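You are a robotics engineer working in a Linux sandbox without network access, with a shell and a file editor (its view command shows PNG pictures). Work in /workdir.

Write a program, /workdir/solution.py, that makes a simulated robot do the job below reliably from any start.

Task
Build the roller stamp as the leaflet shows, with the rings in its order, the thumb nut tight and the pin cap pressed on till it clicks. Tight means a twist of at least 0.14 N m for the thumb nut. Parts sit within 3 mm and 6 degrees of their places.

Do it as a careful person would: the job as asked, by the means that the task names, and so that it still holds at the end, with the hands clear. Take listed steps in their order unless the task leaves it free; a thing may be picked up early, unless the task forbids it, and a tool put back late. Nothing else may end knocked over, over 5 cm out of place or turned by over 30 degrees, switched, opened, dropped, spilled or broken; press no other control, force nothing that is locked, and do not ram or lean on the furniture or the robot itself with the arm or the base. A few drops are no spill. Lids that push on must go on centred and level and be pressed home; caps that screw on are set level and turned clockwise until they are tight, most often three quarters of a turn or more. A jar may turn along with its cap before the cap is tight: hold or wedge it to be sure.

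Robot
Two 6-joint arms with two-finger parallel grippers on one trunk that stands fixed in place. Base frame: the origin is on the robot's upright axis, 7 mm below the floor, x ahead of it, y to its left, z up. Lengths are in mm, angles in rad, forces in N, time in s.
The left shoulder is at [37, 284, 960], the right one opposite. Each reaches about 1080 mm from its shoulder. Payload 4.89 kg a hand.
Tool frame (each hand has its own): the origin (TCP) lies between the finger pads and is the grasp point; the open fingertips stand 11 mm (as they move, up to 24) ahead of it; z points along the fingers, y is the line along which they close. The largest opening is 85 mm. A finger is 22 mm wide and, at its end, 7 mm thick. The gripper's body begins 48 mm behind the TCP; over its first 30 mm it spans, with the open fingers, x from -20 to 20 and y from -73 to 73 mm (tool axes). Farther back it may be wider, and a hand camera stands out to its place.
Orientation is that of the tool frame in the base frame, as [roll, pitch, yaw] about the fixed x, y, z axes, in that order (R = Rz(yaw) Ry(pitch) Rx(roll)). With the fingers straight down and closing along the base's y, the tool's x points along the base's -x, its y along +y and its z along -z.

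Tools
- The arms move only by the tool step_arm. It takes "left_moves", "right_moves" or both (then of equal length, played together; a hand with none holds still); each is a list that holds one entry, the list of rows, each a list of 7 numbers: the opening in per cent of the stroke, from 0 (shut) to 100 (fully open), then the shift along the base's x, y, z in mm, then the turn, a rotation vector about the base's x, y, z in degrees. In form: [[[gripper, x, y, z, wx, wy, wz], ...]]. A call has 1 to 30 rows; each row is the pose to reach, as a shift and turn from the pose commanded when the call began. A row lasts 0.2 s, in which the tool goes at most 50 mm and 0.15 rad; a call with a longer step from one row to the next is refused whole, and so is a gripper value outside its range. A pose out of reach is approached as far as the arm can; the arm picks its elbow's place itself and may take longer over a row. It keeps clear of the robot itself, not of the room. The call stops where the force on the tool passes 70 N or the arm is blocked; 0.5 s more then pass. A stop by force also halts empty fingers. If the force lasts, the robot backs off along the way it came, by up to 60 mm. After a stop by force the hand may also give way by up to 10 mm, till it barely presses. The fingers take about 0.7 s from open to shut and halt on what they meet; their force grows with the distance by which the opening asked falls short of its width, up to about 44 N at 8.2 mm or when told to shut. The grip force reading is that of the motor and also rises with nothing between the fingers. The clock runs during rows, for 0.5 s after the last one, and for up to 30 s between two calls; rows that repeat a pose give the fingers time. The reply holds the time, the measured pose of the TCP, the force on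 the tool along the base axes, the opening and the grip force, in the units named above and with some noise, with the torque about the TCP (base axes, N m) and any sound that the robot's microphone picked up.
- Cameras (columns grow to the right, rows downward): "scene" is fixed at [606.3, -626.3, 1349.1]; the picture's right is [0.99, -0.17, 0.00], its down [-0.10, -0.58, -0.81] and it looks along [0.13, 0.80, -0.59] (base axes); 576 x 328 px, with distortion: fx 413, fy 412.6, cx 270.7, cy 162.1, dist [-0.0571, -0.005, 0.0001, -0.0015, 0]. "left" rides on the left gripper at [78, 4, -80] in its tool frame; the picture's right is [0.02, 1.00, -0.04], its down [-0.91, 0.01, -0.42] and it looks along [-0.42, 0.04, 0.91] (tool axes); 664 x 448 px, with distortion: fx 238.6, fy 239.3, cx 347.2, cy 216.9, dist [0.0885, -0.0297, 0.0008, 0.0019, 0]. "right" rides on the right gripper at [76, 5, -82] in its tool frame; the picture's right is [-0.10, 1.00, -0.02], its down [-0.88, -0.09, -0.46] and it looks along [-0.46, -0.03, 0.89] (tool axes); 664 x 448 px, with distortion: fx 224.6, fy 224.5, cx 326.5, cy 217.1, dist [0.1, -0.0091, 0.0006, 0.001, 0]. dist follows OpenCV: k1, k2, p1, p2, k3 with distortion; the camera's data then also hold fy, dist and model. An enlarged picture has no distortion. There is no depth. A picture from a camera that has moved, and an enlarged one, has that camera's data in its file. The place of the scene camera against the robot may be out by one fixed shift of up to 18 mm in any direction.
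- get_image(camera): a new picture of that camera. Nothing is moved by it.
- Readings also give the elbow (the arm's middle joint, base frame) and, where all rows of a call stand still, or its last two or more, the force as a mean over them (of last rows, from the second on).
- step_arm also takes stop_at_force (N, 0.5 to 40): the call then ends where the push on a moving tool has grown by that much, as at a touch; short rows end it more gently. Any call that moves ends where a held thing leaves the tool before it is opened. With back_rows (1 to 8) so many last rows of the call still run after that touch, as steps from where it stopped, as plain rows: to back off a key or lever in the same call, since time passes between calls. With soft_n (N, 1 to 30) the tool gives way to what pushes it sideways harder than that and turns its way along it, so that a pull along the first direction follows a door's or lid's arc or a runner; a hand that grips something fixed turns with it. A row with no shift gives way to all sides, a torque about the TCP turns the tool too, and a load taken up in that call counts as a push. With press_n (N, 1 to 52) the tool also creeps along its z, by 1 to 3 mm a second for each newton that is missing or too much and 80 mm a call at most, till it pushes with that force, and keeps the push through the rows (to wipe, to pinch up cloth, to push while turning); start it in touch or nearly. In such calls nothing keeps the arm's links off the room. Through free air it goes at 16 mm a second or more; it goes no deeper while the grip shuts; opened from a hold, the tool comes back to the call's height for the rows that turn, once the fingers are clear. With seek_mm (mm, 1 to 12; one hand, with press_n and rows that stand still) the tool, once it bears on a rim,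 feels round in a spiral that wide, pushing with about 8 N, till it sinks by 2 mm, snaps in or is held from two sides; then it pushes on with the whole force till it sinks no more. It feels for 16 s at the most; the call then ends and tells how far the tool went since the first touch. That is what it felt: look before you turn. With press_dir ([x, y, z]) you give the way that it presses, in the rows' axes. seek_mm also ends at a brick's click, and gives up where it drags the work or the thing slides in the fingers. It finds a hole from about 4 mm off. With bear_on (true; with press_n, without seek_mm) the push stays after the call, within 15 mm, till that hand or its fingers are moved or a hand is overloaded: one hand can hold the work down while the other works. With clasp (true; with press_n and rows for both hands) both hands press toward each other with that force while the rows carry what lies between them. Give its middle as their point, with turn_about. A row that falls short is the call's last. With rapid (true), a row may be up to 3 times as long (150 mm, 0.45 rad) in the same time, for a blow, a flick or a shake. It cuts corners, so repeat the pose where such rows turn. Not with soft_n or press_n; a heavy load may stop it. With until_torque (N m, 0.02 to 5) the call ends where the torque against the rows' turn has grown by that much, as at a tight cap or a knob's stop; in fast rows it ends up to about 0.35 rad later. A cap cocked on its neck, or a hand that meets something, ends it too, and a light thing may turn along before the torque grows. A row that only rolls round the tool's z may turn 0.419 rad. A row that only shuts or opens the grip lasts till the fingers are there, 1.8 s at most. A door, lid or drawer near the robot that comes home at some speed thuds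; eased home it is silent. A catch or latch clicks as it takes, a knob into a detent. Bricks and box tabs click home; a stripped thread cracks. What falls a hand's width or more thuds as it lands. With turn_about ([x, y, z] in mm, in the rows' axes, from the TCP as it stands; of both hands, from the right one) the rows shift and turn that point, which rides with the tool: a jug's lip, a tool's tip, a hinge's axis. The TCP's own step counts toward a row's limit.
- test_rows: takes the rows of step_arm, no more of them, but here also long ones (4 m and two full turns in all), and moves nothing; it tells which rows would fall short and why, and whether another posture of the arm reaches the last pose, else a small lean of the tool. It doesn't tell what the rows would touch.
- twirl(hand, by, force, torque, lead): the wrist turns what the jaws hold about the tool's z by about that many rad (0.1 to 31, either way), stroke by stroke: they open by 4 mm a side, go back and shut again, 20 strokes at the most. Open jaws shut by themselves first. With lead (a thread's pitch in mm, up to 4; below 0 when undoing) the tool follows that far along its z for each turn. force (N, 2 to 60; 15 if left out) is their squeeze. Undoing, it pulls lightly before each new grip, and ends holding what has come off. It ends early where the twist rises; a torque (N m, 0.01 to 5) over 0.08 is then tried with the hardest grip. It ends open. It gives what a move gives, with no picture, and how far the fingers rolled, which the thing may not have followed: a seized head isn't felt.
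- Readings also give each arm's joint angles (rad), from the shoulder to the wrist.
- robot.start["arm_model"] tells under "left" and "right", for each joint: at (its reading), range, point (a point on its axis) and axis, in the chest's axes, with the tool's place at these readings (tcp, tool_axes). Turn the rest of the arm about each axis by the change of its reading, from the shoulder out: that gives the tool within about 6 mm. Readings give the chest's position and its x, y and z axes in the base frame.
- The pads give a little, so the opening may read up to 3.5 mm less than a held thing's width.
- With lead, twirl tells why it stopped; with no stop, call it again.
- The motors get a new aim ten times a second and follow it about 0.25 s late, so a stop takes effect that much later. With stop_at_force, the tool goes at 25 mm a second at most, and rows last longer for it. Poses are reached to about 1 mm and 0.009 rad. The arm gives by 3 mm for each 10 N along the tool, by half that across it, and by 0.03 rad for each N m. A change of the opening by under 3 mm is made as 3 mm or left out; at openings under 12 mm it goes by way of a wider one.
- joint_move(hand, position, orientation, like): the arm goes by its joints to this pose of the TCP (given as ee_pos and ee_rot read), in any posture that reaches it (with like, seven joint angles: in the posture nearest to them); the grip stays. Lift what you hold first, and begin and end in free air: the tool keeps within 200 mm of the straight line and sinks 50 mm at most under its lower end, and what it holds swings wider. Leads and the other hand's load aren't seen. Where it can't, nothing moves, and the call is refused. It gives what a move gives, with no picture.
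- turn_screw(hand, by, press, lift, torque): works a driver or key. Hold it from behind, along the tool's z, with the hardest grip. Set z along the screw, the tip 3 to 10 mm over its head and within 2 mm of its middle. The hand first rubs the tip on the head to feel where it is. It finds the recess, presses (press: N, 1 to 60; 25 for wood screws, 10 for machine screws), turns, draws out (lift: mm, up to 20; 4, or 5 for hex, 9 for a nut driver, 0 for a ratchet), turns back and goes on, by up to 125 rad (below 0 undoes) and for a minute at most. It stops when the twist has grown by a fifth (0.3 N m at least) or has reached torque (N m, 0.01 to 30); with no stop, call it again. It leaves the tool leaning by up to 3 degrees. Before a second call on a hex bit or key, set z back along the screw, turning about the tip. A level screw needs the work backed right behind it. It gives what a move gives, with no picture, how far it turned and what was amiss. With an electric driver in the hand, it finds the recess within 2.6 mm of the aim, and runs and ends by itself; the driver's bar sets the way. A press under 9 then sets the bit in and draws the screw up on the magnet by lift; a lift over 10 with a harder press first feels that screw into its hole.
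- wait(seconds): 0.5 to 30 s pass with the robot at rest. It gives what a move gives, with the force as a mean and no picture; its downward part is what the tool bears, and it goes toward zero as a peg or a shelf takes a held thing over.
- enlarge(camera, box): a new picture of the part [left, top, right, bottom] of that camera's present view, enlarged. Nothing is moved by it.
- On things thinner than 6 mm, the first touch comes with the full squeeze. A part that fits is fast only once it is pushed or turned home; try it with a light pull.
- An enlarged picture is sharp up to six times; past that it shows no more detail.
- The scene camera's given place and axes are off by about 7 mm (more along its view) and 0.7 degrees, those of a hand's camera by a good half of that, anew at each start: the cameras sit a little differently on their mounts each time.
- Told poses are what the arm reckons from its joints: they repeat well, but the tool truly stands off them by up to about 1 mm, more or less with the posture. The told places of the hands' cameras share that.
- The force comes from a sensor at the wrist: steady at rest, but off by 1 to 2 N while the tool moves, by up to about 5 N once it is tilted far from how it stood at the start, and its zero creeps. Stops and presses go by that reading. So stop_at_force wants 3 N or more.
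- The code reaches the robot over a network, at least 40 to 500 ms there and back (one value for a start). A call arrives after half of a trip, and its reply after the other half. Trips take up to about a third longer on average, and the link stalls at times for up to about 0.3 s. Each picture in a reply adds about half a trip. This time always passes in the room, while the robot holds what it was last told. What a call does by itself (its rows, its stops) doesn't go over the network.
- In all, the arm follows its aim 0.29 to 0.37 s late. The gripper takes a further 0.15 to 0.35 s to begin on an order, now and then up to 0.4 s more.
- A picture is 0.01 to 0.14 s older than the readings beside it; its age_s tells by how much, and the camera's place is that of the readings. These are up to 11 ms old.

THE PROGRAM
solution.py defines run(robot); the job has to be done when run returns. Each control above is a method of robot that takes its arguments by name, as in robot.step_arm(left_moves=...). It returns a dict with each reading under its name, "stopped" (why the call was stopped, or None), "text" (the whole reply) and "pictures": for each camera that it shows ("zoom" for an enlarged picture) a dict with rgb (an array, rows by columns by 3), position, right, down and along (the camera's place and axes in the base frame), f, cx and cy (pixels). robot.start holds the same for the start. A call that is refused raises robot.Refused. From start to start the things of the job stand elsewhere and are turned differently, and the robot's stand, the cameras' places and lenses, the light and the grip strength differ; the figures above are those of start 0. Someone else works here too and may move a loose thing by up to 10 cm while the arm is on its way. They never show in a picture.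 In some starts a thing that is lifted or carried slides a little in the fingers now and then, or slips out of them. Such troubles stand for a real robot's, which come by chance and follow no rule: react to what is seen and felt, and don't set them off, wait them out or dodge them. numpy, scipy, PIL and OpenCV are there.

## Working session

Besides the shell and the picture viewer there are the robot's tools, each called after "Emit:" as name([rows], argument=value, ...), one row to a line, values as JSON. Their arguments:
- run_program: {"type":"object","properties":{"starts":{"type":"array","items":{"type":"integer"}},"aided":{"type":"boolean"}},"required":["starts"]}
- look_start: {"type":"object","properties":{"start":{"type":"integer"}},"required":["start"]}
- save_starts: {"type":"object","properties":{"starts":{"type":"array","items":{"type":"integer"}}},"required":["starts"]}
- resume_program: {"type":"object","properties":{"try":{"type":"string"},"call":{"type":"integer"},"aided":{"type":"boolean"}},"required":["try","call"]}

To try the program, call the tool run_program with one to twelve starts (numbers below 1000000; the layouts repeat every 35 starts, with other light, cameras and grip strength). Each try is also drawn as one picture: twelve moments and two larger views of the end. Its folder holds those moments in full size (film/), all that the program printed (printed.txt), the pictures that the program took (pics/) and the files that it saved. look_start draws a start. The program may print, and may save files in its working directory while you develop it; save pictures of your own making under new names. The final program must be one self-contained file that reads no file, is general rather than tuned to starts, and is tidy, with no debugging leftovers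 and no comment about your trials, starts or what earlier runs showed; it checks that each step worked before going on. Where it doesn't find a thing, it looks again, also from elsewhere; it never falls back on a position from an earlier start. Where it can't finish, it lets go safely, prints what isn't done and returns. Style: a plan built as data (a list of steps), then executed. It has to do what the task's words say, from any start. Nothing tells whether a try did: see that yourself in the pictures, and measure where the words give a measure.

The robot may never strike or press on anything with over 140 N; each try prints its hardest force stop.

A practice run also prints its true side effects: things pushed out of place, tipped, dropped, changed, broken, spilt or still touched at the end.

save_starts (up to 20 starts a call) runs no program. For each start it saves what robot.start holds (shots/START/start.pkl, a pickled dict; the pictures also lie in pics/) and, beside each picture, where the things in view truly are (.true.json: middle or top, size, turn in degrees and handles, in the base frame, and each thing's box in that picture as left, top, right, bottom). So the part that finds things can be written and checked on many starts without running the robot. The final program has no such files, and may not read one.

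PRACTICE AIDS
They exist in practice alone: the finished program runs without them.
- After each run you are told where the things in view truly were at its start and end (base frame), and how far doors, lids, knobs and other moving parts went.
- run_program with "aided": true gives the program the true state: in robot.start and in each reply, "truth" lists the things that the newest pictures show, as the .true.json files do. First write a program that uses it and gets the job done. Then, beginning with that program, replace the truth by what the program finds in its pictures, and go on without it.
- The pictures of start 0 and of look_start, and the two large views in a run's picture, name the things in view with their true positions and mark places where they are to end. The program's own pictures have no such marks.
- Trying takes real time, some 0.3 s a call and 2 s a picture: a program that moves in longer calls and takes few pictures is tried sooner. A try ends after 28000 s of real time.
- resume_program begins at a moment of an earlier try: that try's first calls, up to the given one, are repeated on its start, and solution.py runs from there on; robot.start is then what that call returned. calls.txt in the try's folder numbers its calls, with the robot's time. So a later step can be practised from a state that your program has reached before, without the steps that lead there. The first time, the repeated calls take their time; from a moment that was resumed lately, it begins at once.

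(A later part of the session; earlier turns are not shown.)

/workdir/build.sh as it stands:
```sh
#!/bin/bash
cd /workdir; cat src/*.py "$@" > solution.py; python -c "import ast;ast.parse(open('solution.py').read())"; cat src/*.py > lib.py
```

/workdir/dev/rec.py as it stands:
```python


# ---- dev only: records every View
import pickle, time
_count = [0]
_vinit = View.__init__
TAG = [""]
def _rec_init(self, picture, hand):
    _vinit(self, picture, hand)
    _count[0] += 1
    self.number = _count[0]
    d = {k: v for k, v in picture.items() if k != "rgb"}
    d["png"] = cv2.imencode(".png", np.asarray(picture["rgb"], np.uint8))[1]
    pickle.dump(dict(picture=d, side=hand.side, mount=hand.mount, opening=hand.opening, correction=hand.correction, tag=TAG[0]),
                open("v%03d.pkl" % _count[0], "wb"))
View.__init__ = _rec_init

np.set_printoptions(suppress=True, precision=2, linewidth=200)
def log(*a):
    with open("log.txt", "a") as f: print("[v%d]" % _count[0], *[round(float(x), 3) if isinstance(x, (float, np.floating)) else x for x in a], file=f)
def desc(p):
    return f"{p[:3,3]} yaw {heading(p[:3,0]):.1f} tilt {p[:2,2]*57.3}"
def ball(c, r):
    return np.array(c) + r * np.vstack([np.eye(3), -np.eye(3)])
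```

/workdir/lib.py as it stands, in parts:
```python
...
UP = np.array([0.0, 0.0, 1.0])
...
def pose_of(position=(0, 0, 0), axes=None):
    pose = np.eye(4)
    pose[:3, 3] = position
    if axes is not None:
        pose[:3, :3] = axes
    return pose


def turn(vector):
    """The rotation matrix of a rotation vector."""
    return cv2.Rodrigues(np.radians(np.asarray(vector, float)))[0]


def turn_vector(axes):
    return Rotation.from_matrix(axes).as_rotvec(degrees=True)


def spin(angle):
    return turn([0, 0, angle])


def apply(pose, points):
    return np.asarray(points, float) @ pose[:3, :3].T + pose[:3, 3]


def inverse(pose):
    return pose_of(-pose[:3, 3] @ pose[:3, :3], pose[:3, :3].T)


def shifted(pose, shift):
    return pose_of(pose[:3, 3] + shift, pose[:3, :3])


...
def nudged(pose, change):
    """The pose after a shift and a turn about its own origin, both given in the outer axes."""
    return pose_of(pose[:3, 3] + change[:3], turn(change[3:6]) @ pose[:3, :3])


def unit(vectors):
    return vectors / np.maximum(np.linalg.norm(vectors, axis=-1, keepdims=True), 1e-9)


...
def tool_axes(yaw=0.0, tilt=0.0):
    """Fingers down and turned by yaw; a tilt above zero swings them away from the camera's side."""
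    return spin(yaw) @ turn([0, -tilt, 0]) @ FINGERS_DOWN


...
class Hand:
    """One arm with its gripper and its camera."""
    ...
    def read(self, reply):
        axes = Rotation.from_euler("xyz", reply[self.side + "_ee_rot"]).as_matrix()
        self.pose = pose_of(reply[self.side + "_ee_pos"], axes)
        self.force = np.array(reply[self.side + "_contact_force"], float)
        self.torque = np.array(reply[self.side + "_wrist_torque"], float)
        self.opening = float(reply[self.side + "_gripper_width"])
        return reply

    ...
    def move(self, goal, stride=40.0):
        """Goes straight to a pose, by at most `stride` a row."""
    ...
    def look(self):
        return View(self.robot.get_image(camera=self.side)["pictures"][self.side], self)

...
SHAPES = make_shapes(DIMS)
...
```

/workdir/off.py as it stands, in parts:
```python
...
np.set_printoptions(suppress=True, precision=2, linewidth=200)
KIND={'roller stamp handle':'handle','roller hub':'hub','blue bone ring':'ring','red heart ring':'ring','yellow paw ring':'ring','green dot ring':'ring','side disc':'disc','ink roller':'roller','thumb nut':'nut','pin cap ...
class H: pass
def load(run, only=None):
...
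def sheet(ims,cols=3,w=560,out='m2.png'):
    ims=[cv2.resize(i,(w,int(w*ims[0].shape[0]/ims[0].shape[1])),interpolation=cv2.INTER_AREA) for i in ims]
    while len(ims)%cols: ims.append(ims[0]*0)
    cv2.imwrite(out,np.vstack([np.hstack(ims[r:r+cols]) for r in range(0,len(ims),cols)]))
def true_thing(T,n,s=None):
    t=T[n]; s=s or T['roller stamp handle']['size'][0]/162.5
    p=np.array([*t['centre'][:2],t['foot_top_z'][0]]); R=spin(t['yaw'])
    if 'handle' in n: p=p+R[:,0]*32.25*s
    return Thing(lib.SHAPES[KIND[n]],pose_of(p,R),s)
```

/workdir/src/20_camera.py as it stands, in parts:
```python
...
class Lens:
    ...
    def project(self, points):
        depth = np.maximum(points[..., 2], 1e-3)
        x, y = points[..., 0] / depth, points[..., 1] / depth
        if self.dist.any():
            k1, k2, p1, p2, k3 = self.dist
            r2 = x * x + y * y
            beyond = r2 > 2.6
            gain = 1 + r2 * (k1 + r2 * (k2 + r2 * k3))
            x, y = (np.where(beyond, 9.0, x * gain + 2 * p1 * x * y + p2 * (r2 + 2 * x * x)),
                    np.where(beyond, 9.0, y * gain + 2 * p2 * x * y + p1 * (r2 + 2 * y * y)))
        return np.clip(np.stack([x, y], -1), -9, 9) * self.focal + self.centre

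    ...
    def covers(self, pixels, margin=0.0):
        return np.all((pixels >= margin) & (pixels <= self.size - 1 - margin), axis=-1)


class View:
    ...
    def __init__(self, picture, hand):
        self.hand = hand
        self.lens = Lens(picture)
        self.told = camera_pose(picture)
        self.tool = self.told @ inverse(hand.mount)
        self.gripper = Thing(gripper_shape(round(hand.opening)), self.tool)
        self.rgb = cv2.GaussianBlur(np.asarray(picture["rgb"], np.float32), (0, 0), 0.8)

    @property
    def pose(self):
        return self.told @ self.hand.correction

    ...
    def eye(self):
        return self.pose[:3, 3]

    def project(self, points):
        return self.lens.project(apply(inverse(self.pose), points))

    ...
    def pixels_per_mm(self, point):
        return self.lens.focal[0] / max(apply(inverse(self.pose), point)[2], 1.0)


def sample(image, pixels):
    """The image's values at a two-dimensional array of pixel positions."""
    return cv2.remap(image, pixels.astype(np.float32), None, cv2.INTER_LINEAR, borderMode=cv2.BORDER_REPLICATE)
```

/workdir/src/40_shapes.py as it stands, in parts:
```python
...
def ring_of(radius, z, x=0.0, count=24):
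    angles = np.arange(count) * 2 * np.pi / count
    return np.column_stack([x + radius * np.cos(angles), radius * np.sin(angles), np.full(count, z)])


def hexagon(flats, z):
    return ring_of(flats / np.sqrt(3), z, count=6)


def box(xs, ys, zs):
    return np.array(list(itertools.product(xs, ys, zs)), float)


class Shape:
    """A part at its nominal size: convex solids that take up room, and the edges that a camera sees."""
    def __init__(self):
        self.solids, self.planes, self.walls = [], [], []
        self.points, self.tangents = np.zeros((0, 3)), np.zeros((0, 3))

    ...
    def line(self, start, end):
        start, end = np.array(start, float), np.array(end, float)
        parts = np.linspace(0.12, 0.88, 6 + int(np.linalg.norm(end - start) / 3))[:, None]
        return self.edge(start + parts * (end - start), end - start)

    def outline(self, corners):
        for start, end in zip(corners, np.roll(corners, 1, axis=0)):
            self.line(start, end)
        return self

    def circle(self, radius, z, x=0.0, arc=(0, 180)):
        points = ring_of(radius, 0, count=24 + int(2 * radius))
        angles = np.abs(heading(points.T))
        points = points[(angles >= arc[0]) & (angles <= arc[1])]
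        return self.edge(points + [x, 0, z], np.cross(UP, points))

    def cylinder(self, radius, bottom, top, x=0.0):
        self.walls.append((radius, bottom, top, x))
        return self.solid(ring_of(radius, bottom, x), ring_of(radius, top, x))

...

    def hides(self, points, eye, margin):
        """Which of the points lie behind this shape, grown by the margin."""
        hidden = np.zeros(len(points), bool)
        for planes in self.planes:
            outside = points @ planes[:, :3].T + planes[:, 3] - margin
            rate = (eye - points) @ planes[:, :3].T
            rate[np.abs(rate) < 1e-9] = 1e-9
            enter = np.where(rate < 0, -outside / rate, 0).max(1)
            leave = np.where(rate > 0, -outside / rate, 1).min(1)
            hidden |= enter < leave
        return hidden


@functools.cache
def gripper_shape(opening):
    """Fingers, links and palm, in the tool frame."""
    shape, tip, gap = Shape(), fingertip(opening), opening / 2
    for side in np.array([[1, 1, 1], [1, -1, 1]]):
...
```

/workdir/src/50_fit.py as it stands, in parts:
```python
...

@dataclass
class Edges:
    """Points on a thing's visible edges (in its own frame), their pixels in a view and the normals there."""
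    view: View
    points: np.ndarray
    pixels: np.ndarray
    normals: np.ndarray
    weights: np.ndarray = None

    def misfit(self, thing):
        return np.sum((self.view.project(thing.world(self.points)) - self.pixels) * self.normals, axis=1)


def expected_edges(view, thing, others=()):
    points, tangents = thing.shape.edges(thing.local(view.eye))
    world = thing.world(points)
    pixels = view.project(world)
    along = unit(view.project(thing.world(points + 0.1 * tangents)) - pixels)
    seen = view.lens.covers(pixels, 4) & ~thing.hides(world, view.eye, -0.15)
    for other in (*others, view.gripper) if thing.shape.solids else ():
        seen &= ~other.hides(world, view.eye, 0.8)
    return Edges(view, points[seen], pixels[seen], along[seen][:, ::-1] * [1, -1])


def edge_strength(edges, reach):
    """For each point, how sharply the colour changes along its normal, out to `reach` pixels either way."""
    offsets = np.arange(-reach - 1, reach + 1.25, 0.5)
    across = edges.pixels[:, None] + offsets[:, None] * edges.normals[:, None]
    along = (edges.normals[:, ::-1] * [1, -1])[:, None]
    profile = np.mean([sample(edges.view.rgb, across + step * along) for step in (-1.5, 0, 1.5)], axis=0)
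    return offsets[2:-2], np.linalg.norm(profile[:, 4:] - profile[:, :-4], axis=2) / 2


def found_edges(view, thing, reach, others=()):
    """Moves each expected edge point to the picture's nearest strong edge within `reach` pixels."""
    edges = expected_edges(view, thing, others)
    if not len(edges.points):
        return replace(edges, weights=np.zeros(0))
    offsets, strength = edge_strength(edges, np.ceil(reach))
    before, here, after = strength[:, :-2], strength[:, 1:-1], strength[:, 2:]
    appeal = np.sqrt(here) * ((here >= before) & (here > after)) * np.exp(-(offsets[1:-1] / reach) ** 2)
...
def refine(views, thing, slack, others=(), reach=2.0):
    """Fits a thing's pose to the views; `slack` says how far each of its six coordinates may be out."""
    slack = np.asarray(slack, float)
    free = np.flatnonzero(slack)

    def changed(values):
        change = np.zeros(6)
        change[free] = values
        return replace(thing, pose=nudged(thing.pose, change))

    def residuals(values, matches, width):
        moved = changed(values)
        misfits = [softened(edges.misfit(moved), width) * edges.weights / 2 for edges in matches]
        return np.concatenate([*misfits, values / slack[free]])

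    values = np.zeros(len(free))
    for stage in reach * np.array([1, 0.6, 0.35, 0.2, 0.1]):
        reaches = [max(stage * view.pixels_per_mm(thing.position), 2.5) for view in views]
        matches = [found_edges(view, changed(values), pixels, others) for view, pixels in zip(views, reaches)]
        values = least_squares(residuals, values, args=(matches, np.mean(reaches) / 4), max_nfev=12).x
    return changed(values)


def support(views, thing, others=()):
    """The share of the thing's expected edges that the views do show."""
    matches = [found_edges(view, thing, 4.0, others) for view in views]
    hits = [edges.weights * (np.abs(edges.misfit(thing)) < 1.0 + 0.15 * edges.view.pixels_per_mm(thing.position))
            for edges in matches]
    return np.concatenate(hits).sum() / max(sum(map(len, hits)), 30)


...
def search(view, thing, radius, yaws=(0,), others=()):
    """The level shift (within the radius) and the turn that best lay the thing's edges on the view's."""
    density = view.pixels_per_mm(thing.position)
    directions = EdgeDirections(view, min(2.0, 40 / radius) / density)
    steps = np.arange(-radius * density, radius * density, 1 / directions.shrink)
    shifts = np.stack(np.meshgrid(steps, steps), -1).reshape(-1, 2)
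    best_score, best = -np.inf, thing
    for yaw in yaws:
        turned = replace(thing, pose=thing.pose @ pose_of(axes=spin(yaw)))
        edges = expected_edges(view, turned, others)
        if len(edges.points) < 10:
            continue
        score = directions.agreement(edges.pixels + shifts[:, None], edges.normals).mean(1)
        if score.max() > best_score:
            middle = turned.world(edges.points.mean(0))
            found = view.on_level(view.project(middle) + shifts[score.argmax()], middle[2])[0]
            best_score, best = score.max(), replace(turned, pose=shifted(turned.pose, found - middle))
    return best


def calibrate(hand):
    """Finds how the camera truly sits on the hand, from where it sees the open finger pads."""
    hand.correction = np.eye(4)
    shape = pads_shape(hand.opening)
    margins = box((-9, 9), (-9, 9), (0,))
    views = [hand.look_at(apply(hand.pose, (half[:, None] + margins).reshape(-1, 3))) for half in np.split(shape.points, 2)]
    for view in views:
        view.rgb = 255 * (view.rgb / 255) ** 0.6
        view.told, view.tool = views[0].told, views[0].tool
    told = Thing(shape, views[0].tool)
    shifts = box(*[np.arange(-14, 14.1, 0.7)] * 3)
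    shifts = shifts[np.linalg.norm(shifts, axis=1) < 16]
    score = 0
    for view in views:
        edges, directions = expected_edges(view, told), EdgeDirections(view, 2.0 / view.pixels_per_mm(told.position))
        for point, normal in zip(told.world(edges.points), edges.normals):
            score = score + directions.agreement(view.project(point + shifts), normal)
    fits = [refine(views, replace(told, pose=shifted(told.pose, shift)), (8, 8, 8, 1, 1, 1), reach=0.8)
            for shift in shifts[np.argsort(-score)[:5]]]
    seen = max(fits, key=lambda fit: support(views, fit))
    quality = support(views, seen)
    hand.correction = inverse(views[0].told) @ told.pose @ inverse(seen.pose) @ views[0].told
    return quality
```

View /workdir/m2.png

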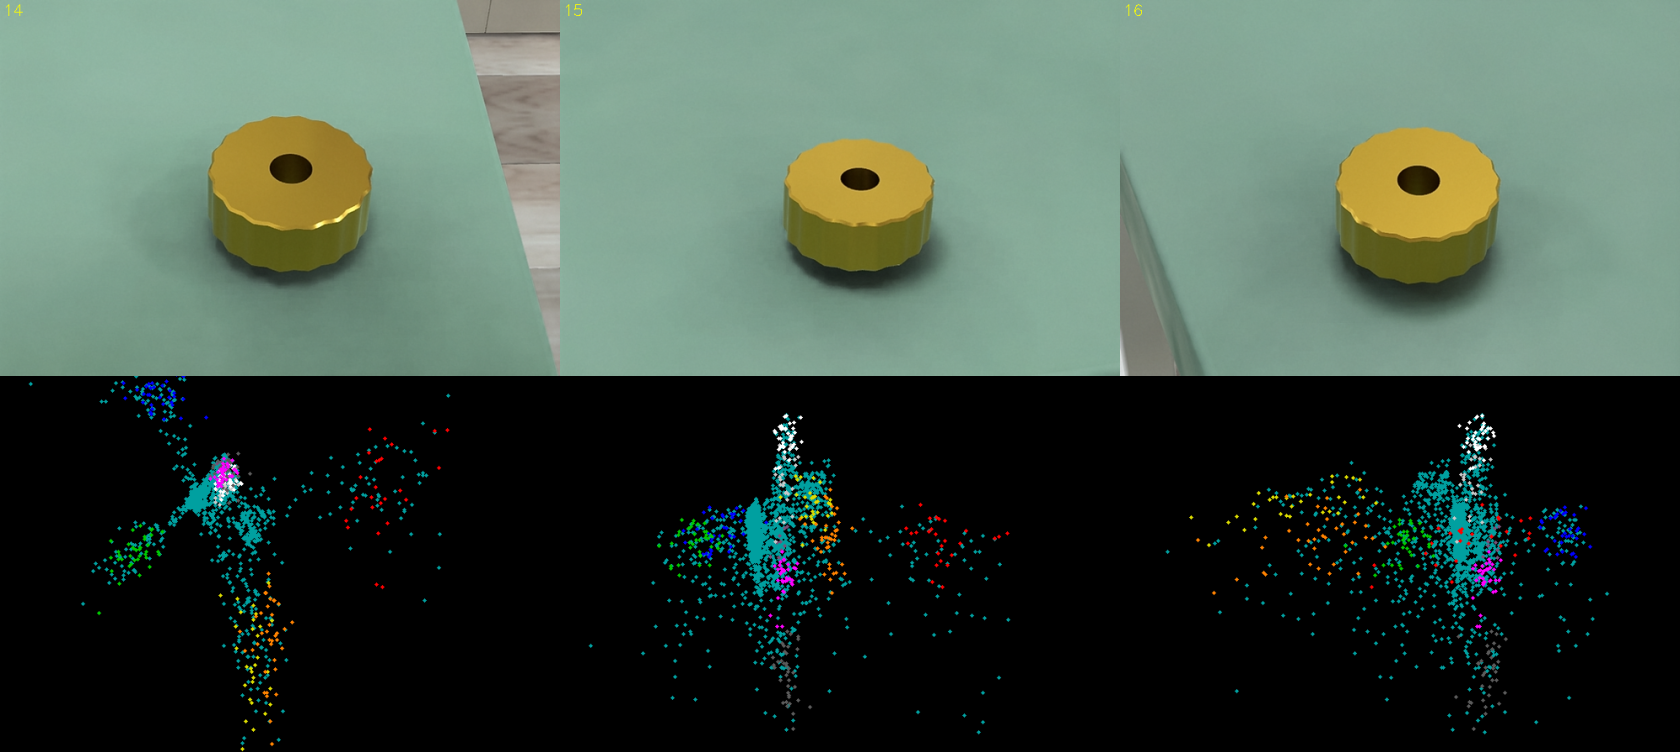

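```bash
cd /workdir; cp src/45_parts.py dev/old_parts.py
python - <<'E'
s=open('src/40_shapes.py').read()
a=s.index("    def cylinder("); b=s.index("    def hides(")
s=s[:a]+'''    def rod(self, radius, start, end):
        self.rods.append((radius, np.array(start, float), np.array(end, float)))
        return self

    def cylinder(self, radius, bottom, top, x=0.0):
        return self.rod(radius, (x, 0, bottom), (x, 0, top)).solid(ring_of(radius, bottom, x), ring_of(radius, top, x))

    def drum(self, radius, bottom, top):
        return self.cylinder(radius, bottom, top).circle(radius, bottom).circle(radius, top)

    def edges(self, eye):
        """Points and tangents of all edges, with the outlines of the round walls as seen from `eye`."""
        points, tangents = [self.points], [self.tangents]
        for radius, start, end in self.rods:
            length, axis = np.linalg.norm(end - start), unit(end - start)
            away = eye - start - axis * ((eye - start) @ axis)
            near = radius / np.linalg.norm(away)
            middles = start + np.outer(np.linspace(1, length - 1, 2 + int(length / 2)), axis)
            for side in (1, -1) if near < 0.6 else ():
                points.append(middles + near * (near * away + side * np.sqrt(1 - near ** 2) * np.cross(axis, away)))
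                tangents.append(np.tile(axis, (len(middles), 1)))
        return np.vstack(points), np.vstack(tangents)

'''+s[b:]
s=s.replace("self.solids, self.planes, self.walls","self.solids, self.planes, self.rods")
s=s.replace('''

@functools.cache
def gripper_shape''','''

@dataclass
class Thing:
    """A shape of some size at some pose."""
    shape: Shape
    pose: np.ndarray
    scale: float = 1.0

    @property
    def position(self):
        return self.pose[:3, 3]

    @property
    def corners(self):
        return self.world(self.shape.corners)

    @property
    def middle(self):
        return self.world((self.shape.corners.min(0) + self.shape.corners.max(0)) / 2)

    @property
    def tilt(self):
        return np.degrees(np.arccos(np.clip(self.pose[2, 2], -1, 1)))

    def at(self, pose):
        return replace(self, pose=pose)

    def world(self, points):
        return apply(self.pose, np.asarray(points, float) * self.scale)

    def local(self, points):
        return apply(inverse(self.pose), points) / self.scale

    def hides(self, points, eye, margin):
        return self.shape.hides(self.local(points), self.local(eye), margin)


@functools.cache
def gripper_shape''')
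open('src/40_shapes.py','w').write(s)
s=open('src/20_camera.py').read()
s=s.replace('''

def sample(''','''
    def silhouette(self, things, grow=0):
        """The pixels that the things cover, grown by so many pixels."""
        mask = np.zeros(self.lens.size[::-1], np.uint8)
        for thing in things:
            for solid in thing.shape.solids:
                points = apply(inverse(self.pose), thing.world(solid))
                if points[:, 2].min() > 1:
                    hull = cv2.convexHull(np.round(8 * self.lens.project(points)).astype(np.int32))
                    cv2.fillConvexPoly(mask, hull, 1, shift=3)
        return cv2.dilate(mask, np.ones((2 * grow + 1,) * 2, np.uint8)) > 0


def sample(''')
s=s.replace('''            r2 = x * x + y * y
            beyond = r2 > 2.6
            gain = 1 + r2 * (k1 + r2 * (k2 + r2 * k3))
            x, y = (np.where(beyond, 9.0, x * gain + 2 * p1 * x * y + p2 * (r2 + 2 * x * x)),
                    np.where(beyond, 9.0, y * gain + 2 * p2 * x * y + p1 * (r2 + 2 * y * y)))
        return np.clip(np.stack([x, y], -1), -9, 9) * self.focal + self.centre''','''            r2 = np.minimum(x * x + y * y, 2.6)
            gain = 1 + r2 * (k1 + r2 * (k2 + r2 * k3))
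            x, y = x * gain + 2 * p1 * x * y + p2 * (r2 + 2 * x * x), y * gain + 2 * p2 * x * y + p1 * (r2 + 2 * y * y)
        return np.stack([x, y], -1) * self.focal + self.centre''')
s=s.replace("depth = np.maximum(points[..., 2], 1e-3)","depth = np.maximum(points[..., 2], 0.1 * np.hypot(points[..., 0], points[..., 1]) + 1e-6)")
s=s.replace("(0, 0), 0.8)\n","(0, 0), 0.8)\n        self.colours = None\n")
open('src/20_camera.py','w').write(s)
s=open('src/50_fit.py').read()
s=s.replace('''each of its six coordinates may be out."""
    slack = np.asarray(slack, float)''','''its place, turn and size (per cent) may be out."""
    slack = np.asarray(slack, float)''').replace('''        change = np.zeros(6)
        change[free] = values
        return replace(thing, pose=nudged(thing.pose, change))''','''        change = np.zeros(7)
        change[free] = values
        return Thing(thing.shape, nudged(thing.pose, change), thing.scale * (1 + change[6] / 100))''')
s=s.replace("replace(thing, pose=thing.pose @ pose_of(axes=spin(yaw)))","thing.at(thing.pose @ pose_of(axes=spin(yaw)))").replace("replace(turned, pose=shifted(turned.pose, found - middle))","turned.at(shifted(turned.pose, found - middle))").replace("replace(told, pose=shifted(told.pose, shift))","told.at(shifted(told.pose, shift))")
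open('src/50_fit.py','w').write(s)
E
cat > src/45_parts.py <<'E'


# --------------------------------------------------------------------------- the kit's parts

AXLE, PIN = 0.0, 37.6  # where the two posts stand along the handle
POST_TOP = {AXLE: 75.0, PIN: 64.5}
PLATE_TOP, FLANGE_TOP, RING_HEIGHT = 7.0, 3.5, 11.0


def handle_shape():
    """The origin lies under the axle; x points from the grip to the pin."""
    shape = Shape().solid(*(ring_of(radius, z, x) for radius, x in ((27, AXLE), (13, PIN)) for z in (0, PLATE_TOP)))
    shape.circle(27, PLATE_TOP, arc=(68, 158)).circle(13, PLATE_TOP, PIN, arc=(0, 68))
    for side in (1, -1):
        outward = spin(side * 68.1)[:, 0]
        shape.line(27 * outward + (AXLE, 0, PLATE_TOP), 13 * outward + (PIN, 0, PLATE_TOP))
        shape.line((-41, 9 * side, PLATE_TOP), (-26, 9 * side, PLATE_TOP))
        shape.rod(4, (-107, 9 * side, 12), (-46, 9 * side, 12))
    for x, radius, bottom, top in ((AXLE, 4, PLATE_TOP, 63.5), (AXLE, 3, 65, 74), (PIN, 3, PLATE_TOP, 63.5)):
        shape.cylinder(radius, bottom, top, x).circle(radius, top, x)
    for x, top in POST_TOP.items():
        shape.solid(ring_of(3, top - 1, x), ring_of(2, top, x)).circle(2, top, x)
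    rounding = 4 * unit(box((-1, 0, 1), (-1, 0, 1), (-1, 0, 1)))
    shape.solid(*(corner + rounding for corner in box((-108, -45), (-9, 9), (4, 12))))
    return shape.rod(4, (-108, -8, 12), (-108, 8, 12)).solid(box((-42, -20), (-9, 9), (0, PLATE_TOP)))


def hub_shape():
    shape = Shape().drum(20, 0.2, FLANGE_TOP - 0.2).solid(hexagon(18, FLANGE_TOP), hexagon(18, 46), ring_of(7, 48))
    for foot, head in zip(hexagon(18, FLANGE_TOP), hexagon(18, 46)):
        shape.line(foot, head - 10 * UP).line(head - 10 * UP, head)
    return shape.outline(hexagon(18, 46)).circle(4.3, 48)


def ring_shape():
    return Shape().drum(24, 0, RING_HEIGHT).outline(hexagon(18.6, RING_HEIGHT)).outline(hexagon(18.6, 0))


def disc_shape():
    return Shape().drum(20, 0.3, 7.7)


def nut_shape():
    return Shape().drum(12.8, 4.1, 13.7).circle(3.35, 14).drum(7, 0, 4.1).circle(3.35, 0)


def roller_shape():
    return Shape().drum(12, 3.2, 46.9).drum(7, 46.9, 49.8).drum(7, 0.2, 3.2)


def cap_shape():
    return Shape().drum(7.5, 0, 11.7).solid(ring_of(7.5, 11.7), ring_of(4, 13.5)).circle(4, 0)


@dataclass(frozen=True)
class Kind:
    """What has to be known of a part to find and to hold it."""
    shape: Shape
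    colour: str
    width: float  # between the pads
    height: float
    tips: float  # height of the fingertips over its foot
    along: float = 0.0  # where along its x it is held
    facets: tuple = tuple(range(0, 360, 15))  # directions in which the pads may close on it
    period: float = 0.0  # the turn after which it looks the same, 0 for a round part
    reversible: bool = False
    tilts: tuple = (0, 90)  # of its axis, in the ways in which it can rest on the table


RING_COLOURS = ("red", "blue", "yellow", "green")
KINDS = {
    "handle": Kind(handle_shape(), "dark", 26, 75, 2.5, along=-62, facets=(90, 270), period=360, tilts=(0,)),
    **{colour + " ring": Kind(ring_shape(), colour, 48.8, RING_HEIGHT, 1.8, facets=tuple(range(10, 360, 20)),
                              period=60, reversible=True) for colour in RING_COLOURS},
    "hub": Kind(hub_shape(), "white", 18, 48, 26, facets=tuple(range(30, 360, 60)), period=60, tilts=(0, 104, 180)),
    "side disc": Kind(disc_shape(), "white", 40, 8, 1.5, reversible=True),
    "ink roller": Kind(roller_shape(), "dark", 24, 50, 27, reversible=True),
    "thumb nut": Kind(nut_shape(), "yellow", 25.6, 14, 3.5, tilts=(0, 35, 90, 180)),
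    "pin cap": Kind(cap_shape(), "dark", 15, 14, 2.0, tilts=(0, 90, 180)),
}
E
cat > src/60_survey.py <<'E'


# ------------------------------------------------------------------------- surveying the table

CELL = 3.0
GRID_X, GRID_Y = np.arange(420, 1200, CELL), np.arange(-600, 600, CELL)
GRID = np.stack(np.meshgrid(GRID_X, GRID_Y, [0.0], indexing="ij"), -1)[:, :, 0]
LEVELS = np.arange(0.0, 260.0, 6.0)


def cells_of(points):
    """Grid indices of points; those beyond the grid get its nearest cell."""
    cells = np.round((points[..., :2] - GRID[0, 0, :2]) / CELL).astype(int)
    return np.clip(cells[..., 0], 0, len(GRID_X) - 1), np.clip(cells[..., 1], 0, len(GRID_Y) - 1)


def tints(rgb):
    """Lightness, redness and blueness, as logarithms: shade and colour cast only add to them."""
    logs = np.log(rgb + 6)
    return np.stack([logs.mean(-1), logs[..., 0] - logs[..., 1], logs[..., 2] - logs[..., 1]], -1)


def sort_colours(view):
    """Sorts a view's pixels by colour, measured against the table top: the commonest green in it."""
    shades = tints(view.rgb)
    fingers = view.silhouette([view.gripper], 4)
    pool = shades[::3, ::3][~fingers[::3, ::3]]
    pool = pool[pool[:, 1] < np.percentile(pool[:, 1], 12) + 0.06]
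    light, red, blue = np.moveaxis(shades - np.median(pool, axis=0), -1, 0)
    grey = (red > 0.05) & (red < 0.38) & (blue > -0.04) & (blue < 0.4) & (2 * red + blue > 0.22)
    view.colours = {
        "open": ~fingers,
        "table": (np.abs(red) < 0.1) & (np.abs(blue) < 0.14) & (np.abs(2 * red + blue) < 0.17) & (light > -1),
        "red": (red > 0.62) & (blue > 0.1 - red),
        "blue": (blue > 0.3) & (blue - red > 0.42),
        "yellow": (blue < -0.33) & (red > 0.05) & (red < 0.3 - blue / 2),
        "green": (red < -0.09) & (red + blue < -0.22),
        "white": grey & (light > -0.15),
        "dark": grey & (light < 0.1),
    }
    view.colours = {name: mask & ~fingers for name, mask in view.colours.items()}
    return view


def marked(view, mask, points):
    """Which of the points the view shows on a marked pixel."""
    pixels = view.project(points)
    column, row = np.moveaxis(np.clip(np.round(pixels), 0, view.lens.size - 1).astype(int), -1, 0)
    return mask[row, column] & view.lens.covers(pixels)


def colour_slice(views, colour, z):
    """For each cell, the share of the views that show this colour at that height."""
    votes = sum(marked(view, view.colours[colour], GRID + z * UP) * 1.0 for view in views)
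    voters = sum(marked(view, view.colours["open"], GRID + z * UP) * 1.0 for view in views)
    return votes / np.maximum(voters, 2)


def rough_table_height(views):
    """The height at which the views best agree on where the bare top is."""
    heights = min(view.eye[2] for view in views) - np.arange(200, 550, 3.0)

    def agreement(z):
        points = GRID[::2, ::2] + z * UP
        shared = np.all([marked(view, view.colours["open"], points) for view in views], axis=0)
        maps = [marked(view, view.colours["table"], points).astype(np.float32) for view in views]
        details = [bare - cv2.GaussianBlur(bare, (0, 0), 2) for bare in maps]
        return sum((one * other)[ndimage.binary_erosion(shared, iterations=3)].sum()
                   for one, other in itertools.combinations(details, 2))

    return max(heights, key=agreement) - RING_HEIGHT / 2


def likeness(views, thing, colour, others=()):
    """How well the thing's silhouette covers the pixels of its colour around it, and no others."""
    shares = []
    for view in views:
        if not view.lens.covers(view.project(thing.middle), 5):
            continue
        inside = view.silhouette([thing])
        around = view.silhouette([thing], 2 + int(6 * view.pixels_per_mm(thing.position)))
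        around &= view.colours["open"] & ~view.silhouette(others, 1)
        if (inside & around).sum() > 0.6 * inside.sum():
            coloured, inside = view.colours[colour][around], inside[around]
            shares.append((coloured & inside).sum() / (coloured | inside).sum())
    return np.median(shares) if shares else 0.0


def resting_poses(kind, scale, spot, tilts):
    """The part in each way in which it may rest with its middle over the spot."""
    for tilt in tilts:
        period = kind.period if tilt in (0, 180) else 360
        for yaw in np.arange(0, max(period, 1), 15):
            thing = Thing(kind.shape, pose_of(axes=spin(yaw) @ turn([tilt, 0, 0])), scale)
            yield thing.at(shifted(thing.pose, spot - [*thing.middle[:2], thing.corners[:, 2].min()]))


def blobs_of(views, kind, table, scale):
    """The middles of those patches just over the table that have the part's colour and about its size."""
    labels, count = ndimage.label(colour_slice(views, kind.colour, table + 6) > 0.6)
    footprint = ConvexHull(kind.shape.corners[:, :2] * scale).volume / CELL ** 2
    for label in range(1, count + 1):
        cells = GRID[labels == label]
        if 0.15 * footprint < len(cells) < 5 * footprint:
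            yield (cells.min(0) + cells.max(0)) / 2 + table * UP


def neighbours(things, spot, radius=200.0):
    return [thing for thing in things if np.linalg.norm(thing.position - spot) < radius]


def spot_part(views, kind, table, scale, others, tilts=(0,), slack=(5, 5, 1, 0, 0, 10)):
    """The best match for a part in the survey's views, and its score."""
    best_score, best = 0.0, None
    for spot in blobs_of(views, kind, table, scale):
        near = neighbours(others, spot, 140)
        ranked = [(likeness(views, thing, kind.colour, near), thing) for thing in resting_poses(kind, scale, spot, tilts)]
        for first_score, thing in sorted(ranked, key=lambda entry: -entry[0])[:3]:
            if first_score > 0.25:
                thing = refine(views, thing, slack, near, reach=7.0)
                score = likeness(views, thing, kind.colour, near) * support(views, thing, near)
                if score > best_score:
                    best_score, best = score, thing
    return best, best_score


def clutter_heights(views, table, things):
    """How high everything but these things may rise in each cell, and which cells lie on the table.

    A point is empty if some view shows the bare top behind it.
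    """
    bare = [ndimage.binary_opening(view.colours["table"]) | (view.silhouette(things, 3) & view.colours["open"])
            for view in views]
    heights = np.full(GRID.shape[:2], LEVELS[-1])
    for level in LEVELS[:24]:
        open_cells = heights > level
        points = GRID[open_cells] + (table + level) * UP
        empty = np.any([marked(view, mask, points) for view, mask in zip(views, bare)], axis=0)
        heights[open_cells] = np.where(empty, level, LEVELS[-1])
    heights = ndimage.grey_opening(ndimage.grey_closing(heights, size=5), size=2)
    labels, _ = ndimage.label(heights == 0)
    top = labels == 1 + np.bincount(labels.ravel(), minlength=2)[1:].argmax()
    hull = cv2.fillConvexPoly(np.zeros(top.shape, np.uint8), cv2.convexHull(np.argwhere(top)[:, ::-1]), 1) > 0
    heights = np.minimum(heights, np.maximum(102, 2.5 * CELL * ndimage.distance_transform_edt(~top)))
    heights[np.cumsum(ndimage.binary_erosion(hull, iterations=2, border_value=1), axis=0) == 0] = 0
    return heights, hull
E
python - <<'E'
s=open('off.py').read()
s=s.replace("KIND={'roller stamp handle':'handle','roller hub':'hub','blue bone ring':'ring','red heart ring':'ring','yellow paw ring':'ring','green dot ring':'ring','side disc':'disc','ink roller':'roller','thumb nut':'nut','pin cap':'cap'}","KIND={'roller stamp handle':'handle','roller hub':'hub','blue bone ring':'blue ring','red heart ring':'red ring','yellow paw ring':'yellow ring','green dot ring':'green ring','side disc':'side disc','ink roller':'ink roller','thumb nut':'thumb nut','pin cap':'pin cap'}\nTRUE={v:k for k,v in KIND.items()}").replace("lib.SHAPES[KIND[n]]","KINDS[KIND[n]].shape").replace("32.25","30.7")
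open('off.py','w').write(s)
E
cat > dev/collect2.py <<'E'

def run(robot):
    hands = [Hand(robot, s) for s in ("left", "right")]
    T = {t["name"]: t for t in robot.start["truth"]}
    zt = T["roller hub"]["foot_top_z"][0]
    park = lambda h: h.move(pose_of([560, 380 * h.sign, 1020], tool_axes()))
    for h in hands:
        h.move(pose_of([680, 200 * h.sign, 1040], tool_axes()))
    for h in hands:
        TAG[0] = "pads"; log(calibrate(h), h.correction[:3, 3], turn_vector(h.correction[:3, :3])); TAG[0] = "first"; h.look()
    park(hands[1])
    for h in hands:
        TAG[0] = "survey"
        for x, y in [(660, 290), (820, 230), (730, 50)]:
            h.move(pose_of([x, y * h.sign, zt + 210], tool_axes())); h.look()
        TAG[0] = "leaflet"
        h.move(pose_of([760, 70 * h.sign, zt + 320], tool_axes(0, 48))); h.look()
        park(h)
    pickle.dump([robot.start["truth"], robot.get_image(camera="scene")["truth"]], open("truth.pkl", "wb"))
E
./build.sh dev/rec.py dev/collect2.py
cat > t_surv.py <<'E'
from off import *
import sys,time
C={('2','left'):[1.67,2.42,9.95,0.17,0.07,-0.17],('2','right'):[-2.42,-2.98,2.43,-0.1,-0.01,-0.11],('24','left'):[4.61,-3.92,-4.,-0.32,-0.15,-0.04],('24','right'):[0.38,0.65,-9.29,-0.27,0.04,0.16]}
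ims=[]
for run in sys.argv[1:]:
    allv,hands,T=load(run,lambda n,t:t in('survey','first')); t0=time.time()
    if '006' in run:
        for s,h in hands.items(): h.correction=nudged(np.eye(4),C[run.split('start')[1],s])
    for v in allv: sort_colours(v)
    views=[v for v in allv if v.tag=='survey']; first=[v for v in allv if v.tag=='first'] or views[2::3]
    zt=T[0]['roller hub']['foot_top_z'][0]; st=T[0]['roller stamp handle']['size'][0]/162.5
    z=rough_table_height(first)
    R=[spot_part(views,KINDS[c+' ring'],z,1.0,[],slack=(5,5,15,0,0,10,10)) for c in RING_COLOURS]
    print(run,'rough',round(z-zt,1),[(round(float(t.position[2]-zt),1),round(float(t.scale/st),3),round(float(s),2)) for t,s in R if t],round(time.time()-t0,1))
    z=np.median([t.position[2] for t,s in R if t]); sc=np.median([t.scale for t,s in R if t]); found={}; out=[]
    for n,k in KINDS.items():
        t,s=spot_part(views,k,z,sc,list(found.values()))
        if t is None: out.append(n+' NONE'); continue
        found[n]=t; s2=spot_part(views,k,z,sc,list(found.values()))[1]
        out.append(f"{n.split()[0]} {s:.2f}/{s2:.2f} e{np.linalg.norm((t.position-true_thing(T[0],TRUE[n]).position)[:2]):.1f}")
    Hh,hull=clutter_heights(views,z,list(found.values()))
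    print('   ',' | '.join(out),round(time.time()-t0,1))
    im=cv2.applyColorMap(np.clip(Hh*2,0,255).astype(np.uint8),cv2.COLORMAP_TURBO); im[(~hull)&(Hh==0)]=90
    for t in found.values(): im[cells_of(t.corners)]=255
    ims.append(im[::-1,::-1].copy())
sheet(ims,4,400)
E
python t_surv.py runs/006_start2 runs/006_start24
```

```text
runs/006_start2 rough 0.4 [(-0.1, 0.998, 0.79), (-1.0, 1.003, 0.76), (-0.2, 0.998, 0.79), (-0.5, 0.997, 0.86)] 4.1
    handle 0.55/0.14 e1.6 | red 0.79/0.00 e0.9 | blue 0.79/0.00 e1.5 | yellow 0.79/0.05 e1.5 | green 0.86/0.00 e0.7 | hub 0.77/0.20 e1.5 | side 0.77/0.15 e0.9 | ink 0.62/0.13 e1.0 | thumb 0.73/0.00 e1.2 | pin 0.56/0.29 e0.8 30.1
runs/006_start24 rough 0.0 [(0.5, 0.991, 0.84), (0.1, 0.993, 0.83), (1.0, 0.994, 0.8), (0.6, 0.997, 0.82)] 4.8
    handle 0.36/0.00 e0.7 | red 0.83/0.00 e1.1 | blue 0.83/0.14 e2.1 | yellow 0.82/0.10 e1.4 | green 0.83/0.00 e1.5 | hub 0.74/0.25 e1.4 | side 0.76/0.20 e1.8 | ink 0.60/0.12 e1.4 | thumb 0.79/0.11 e1.1 | pin 0.55/0.23 e0.3 29.8
```

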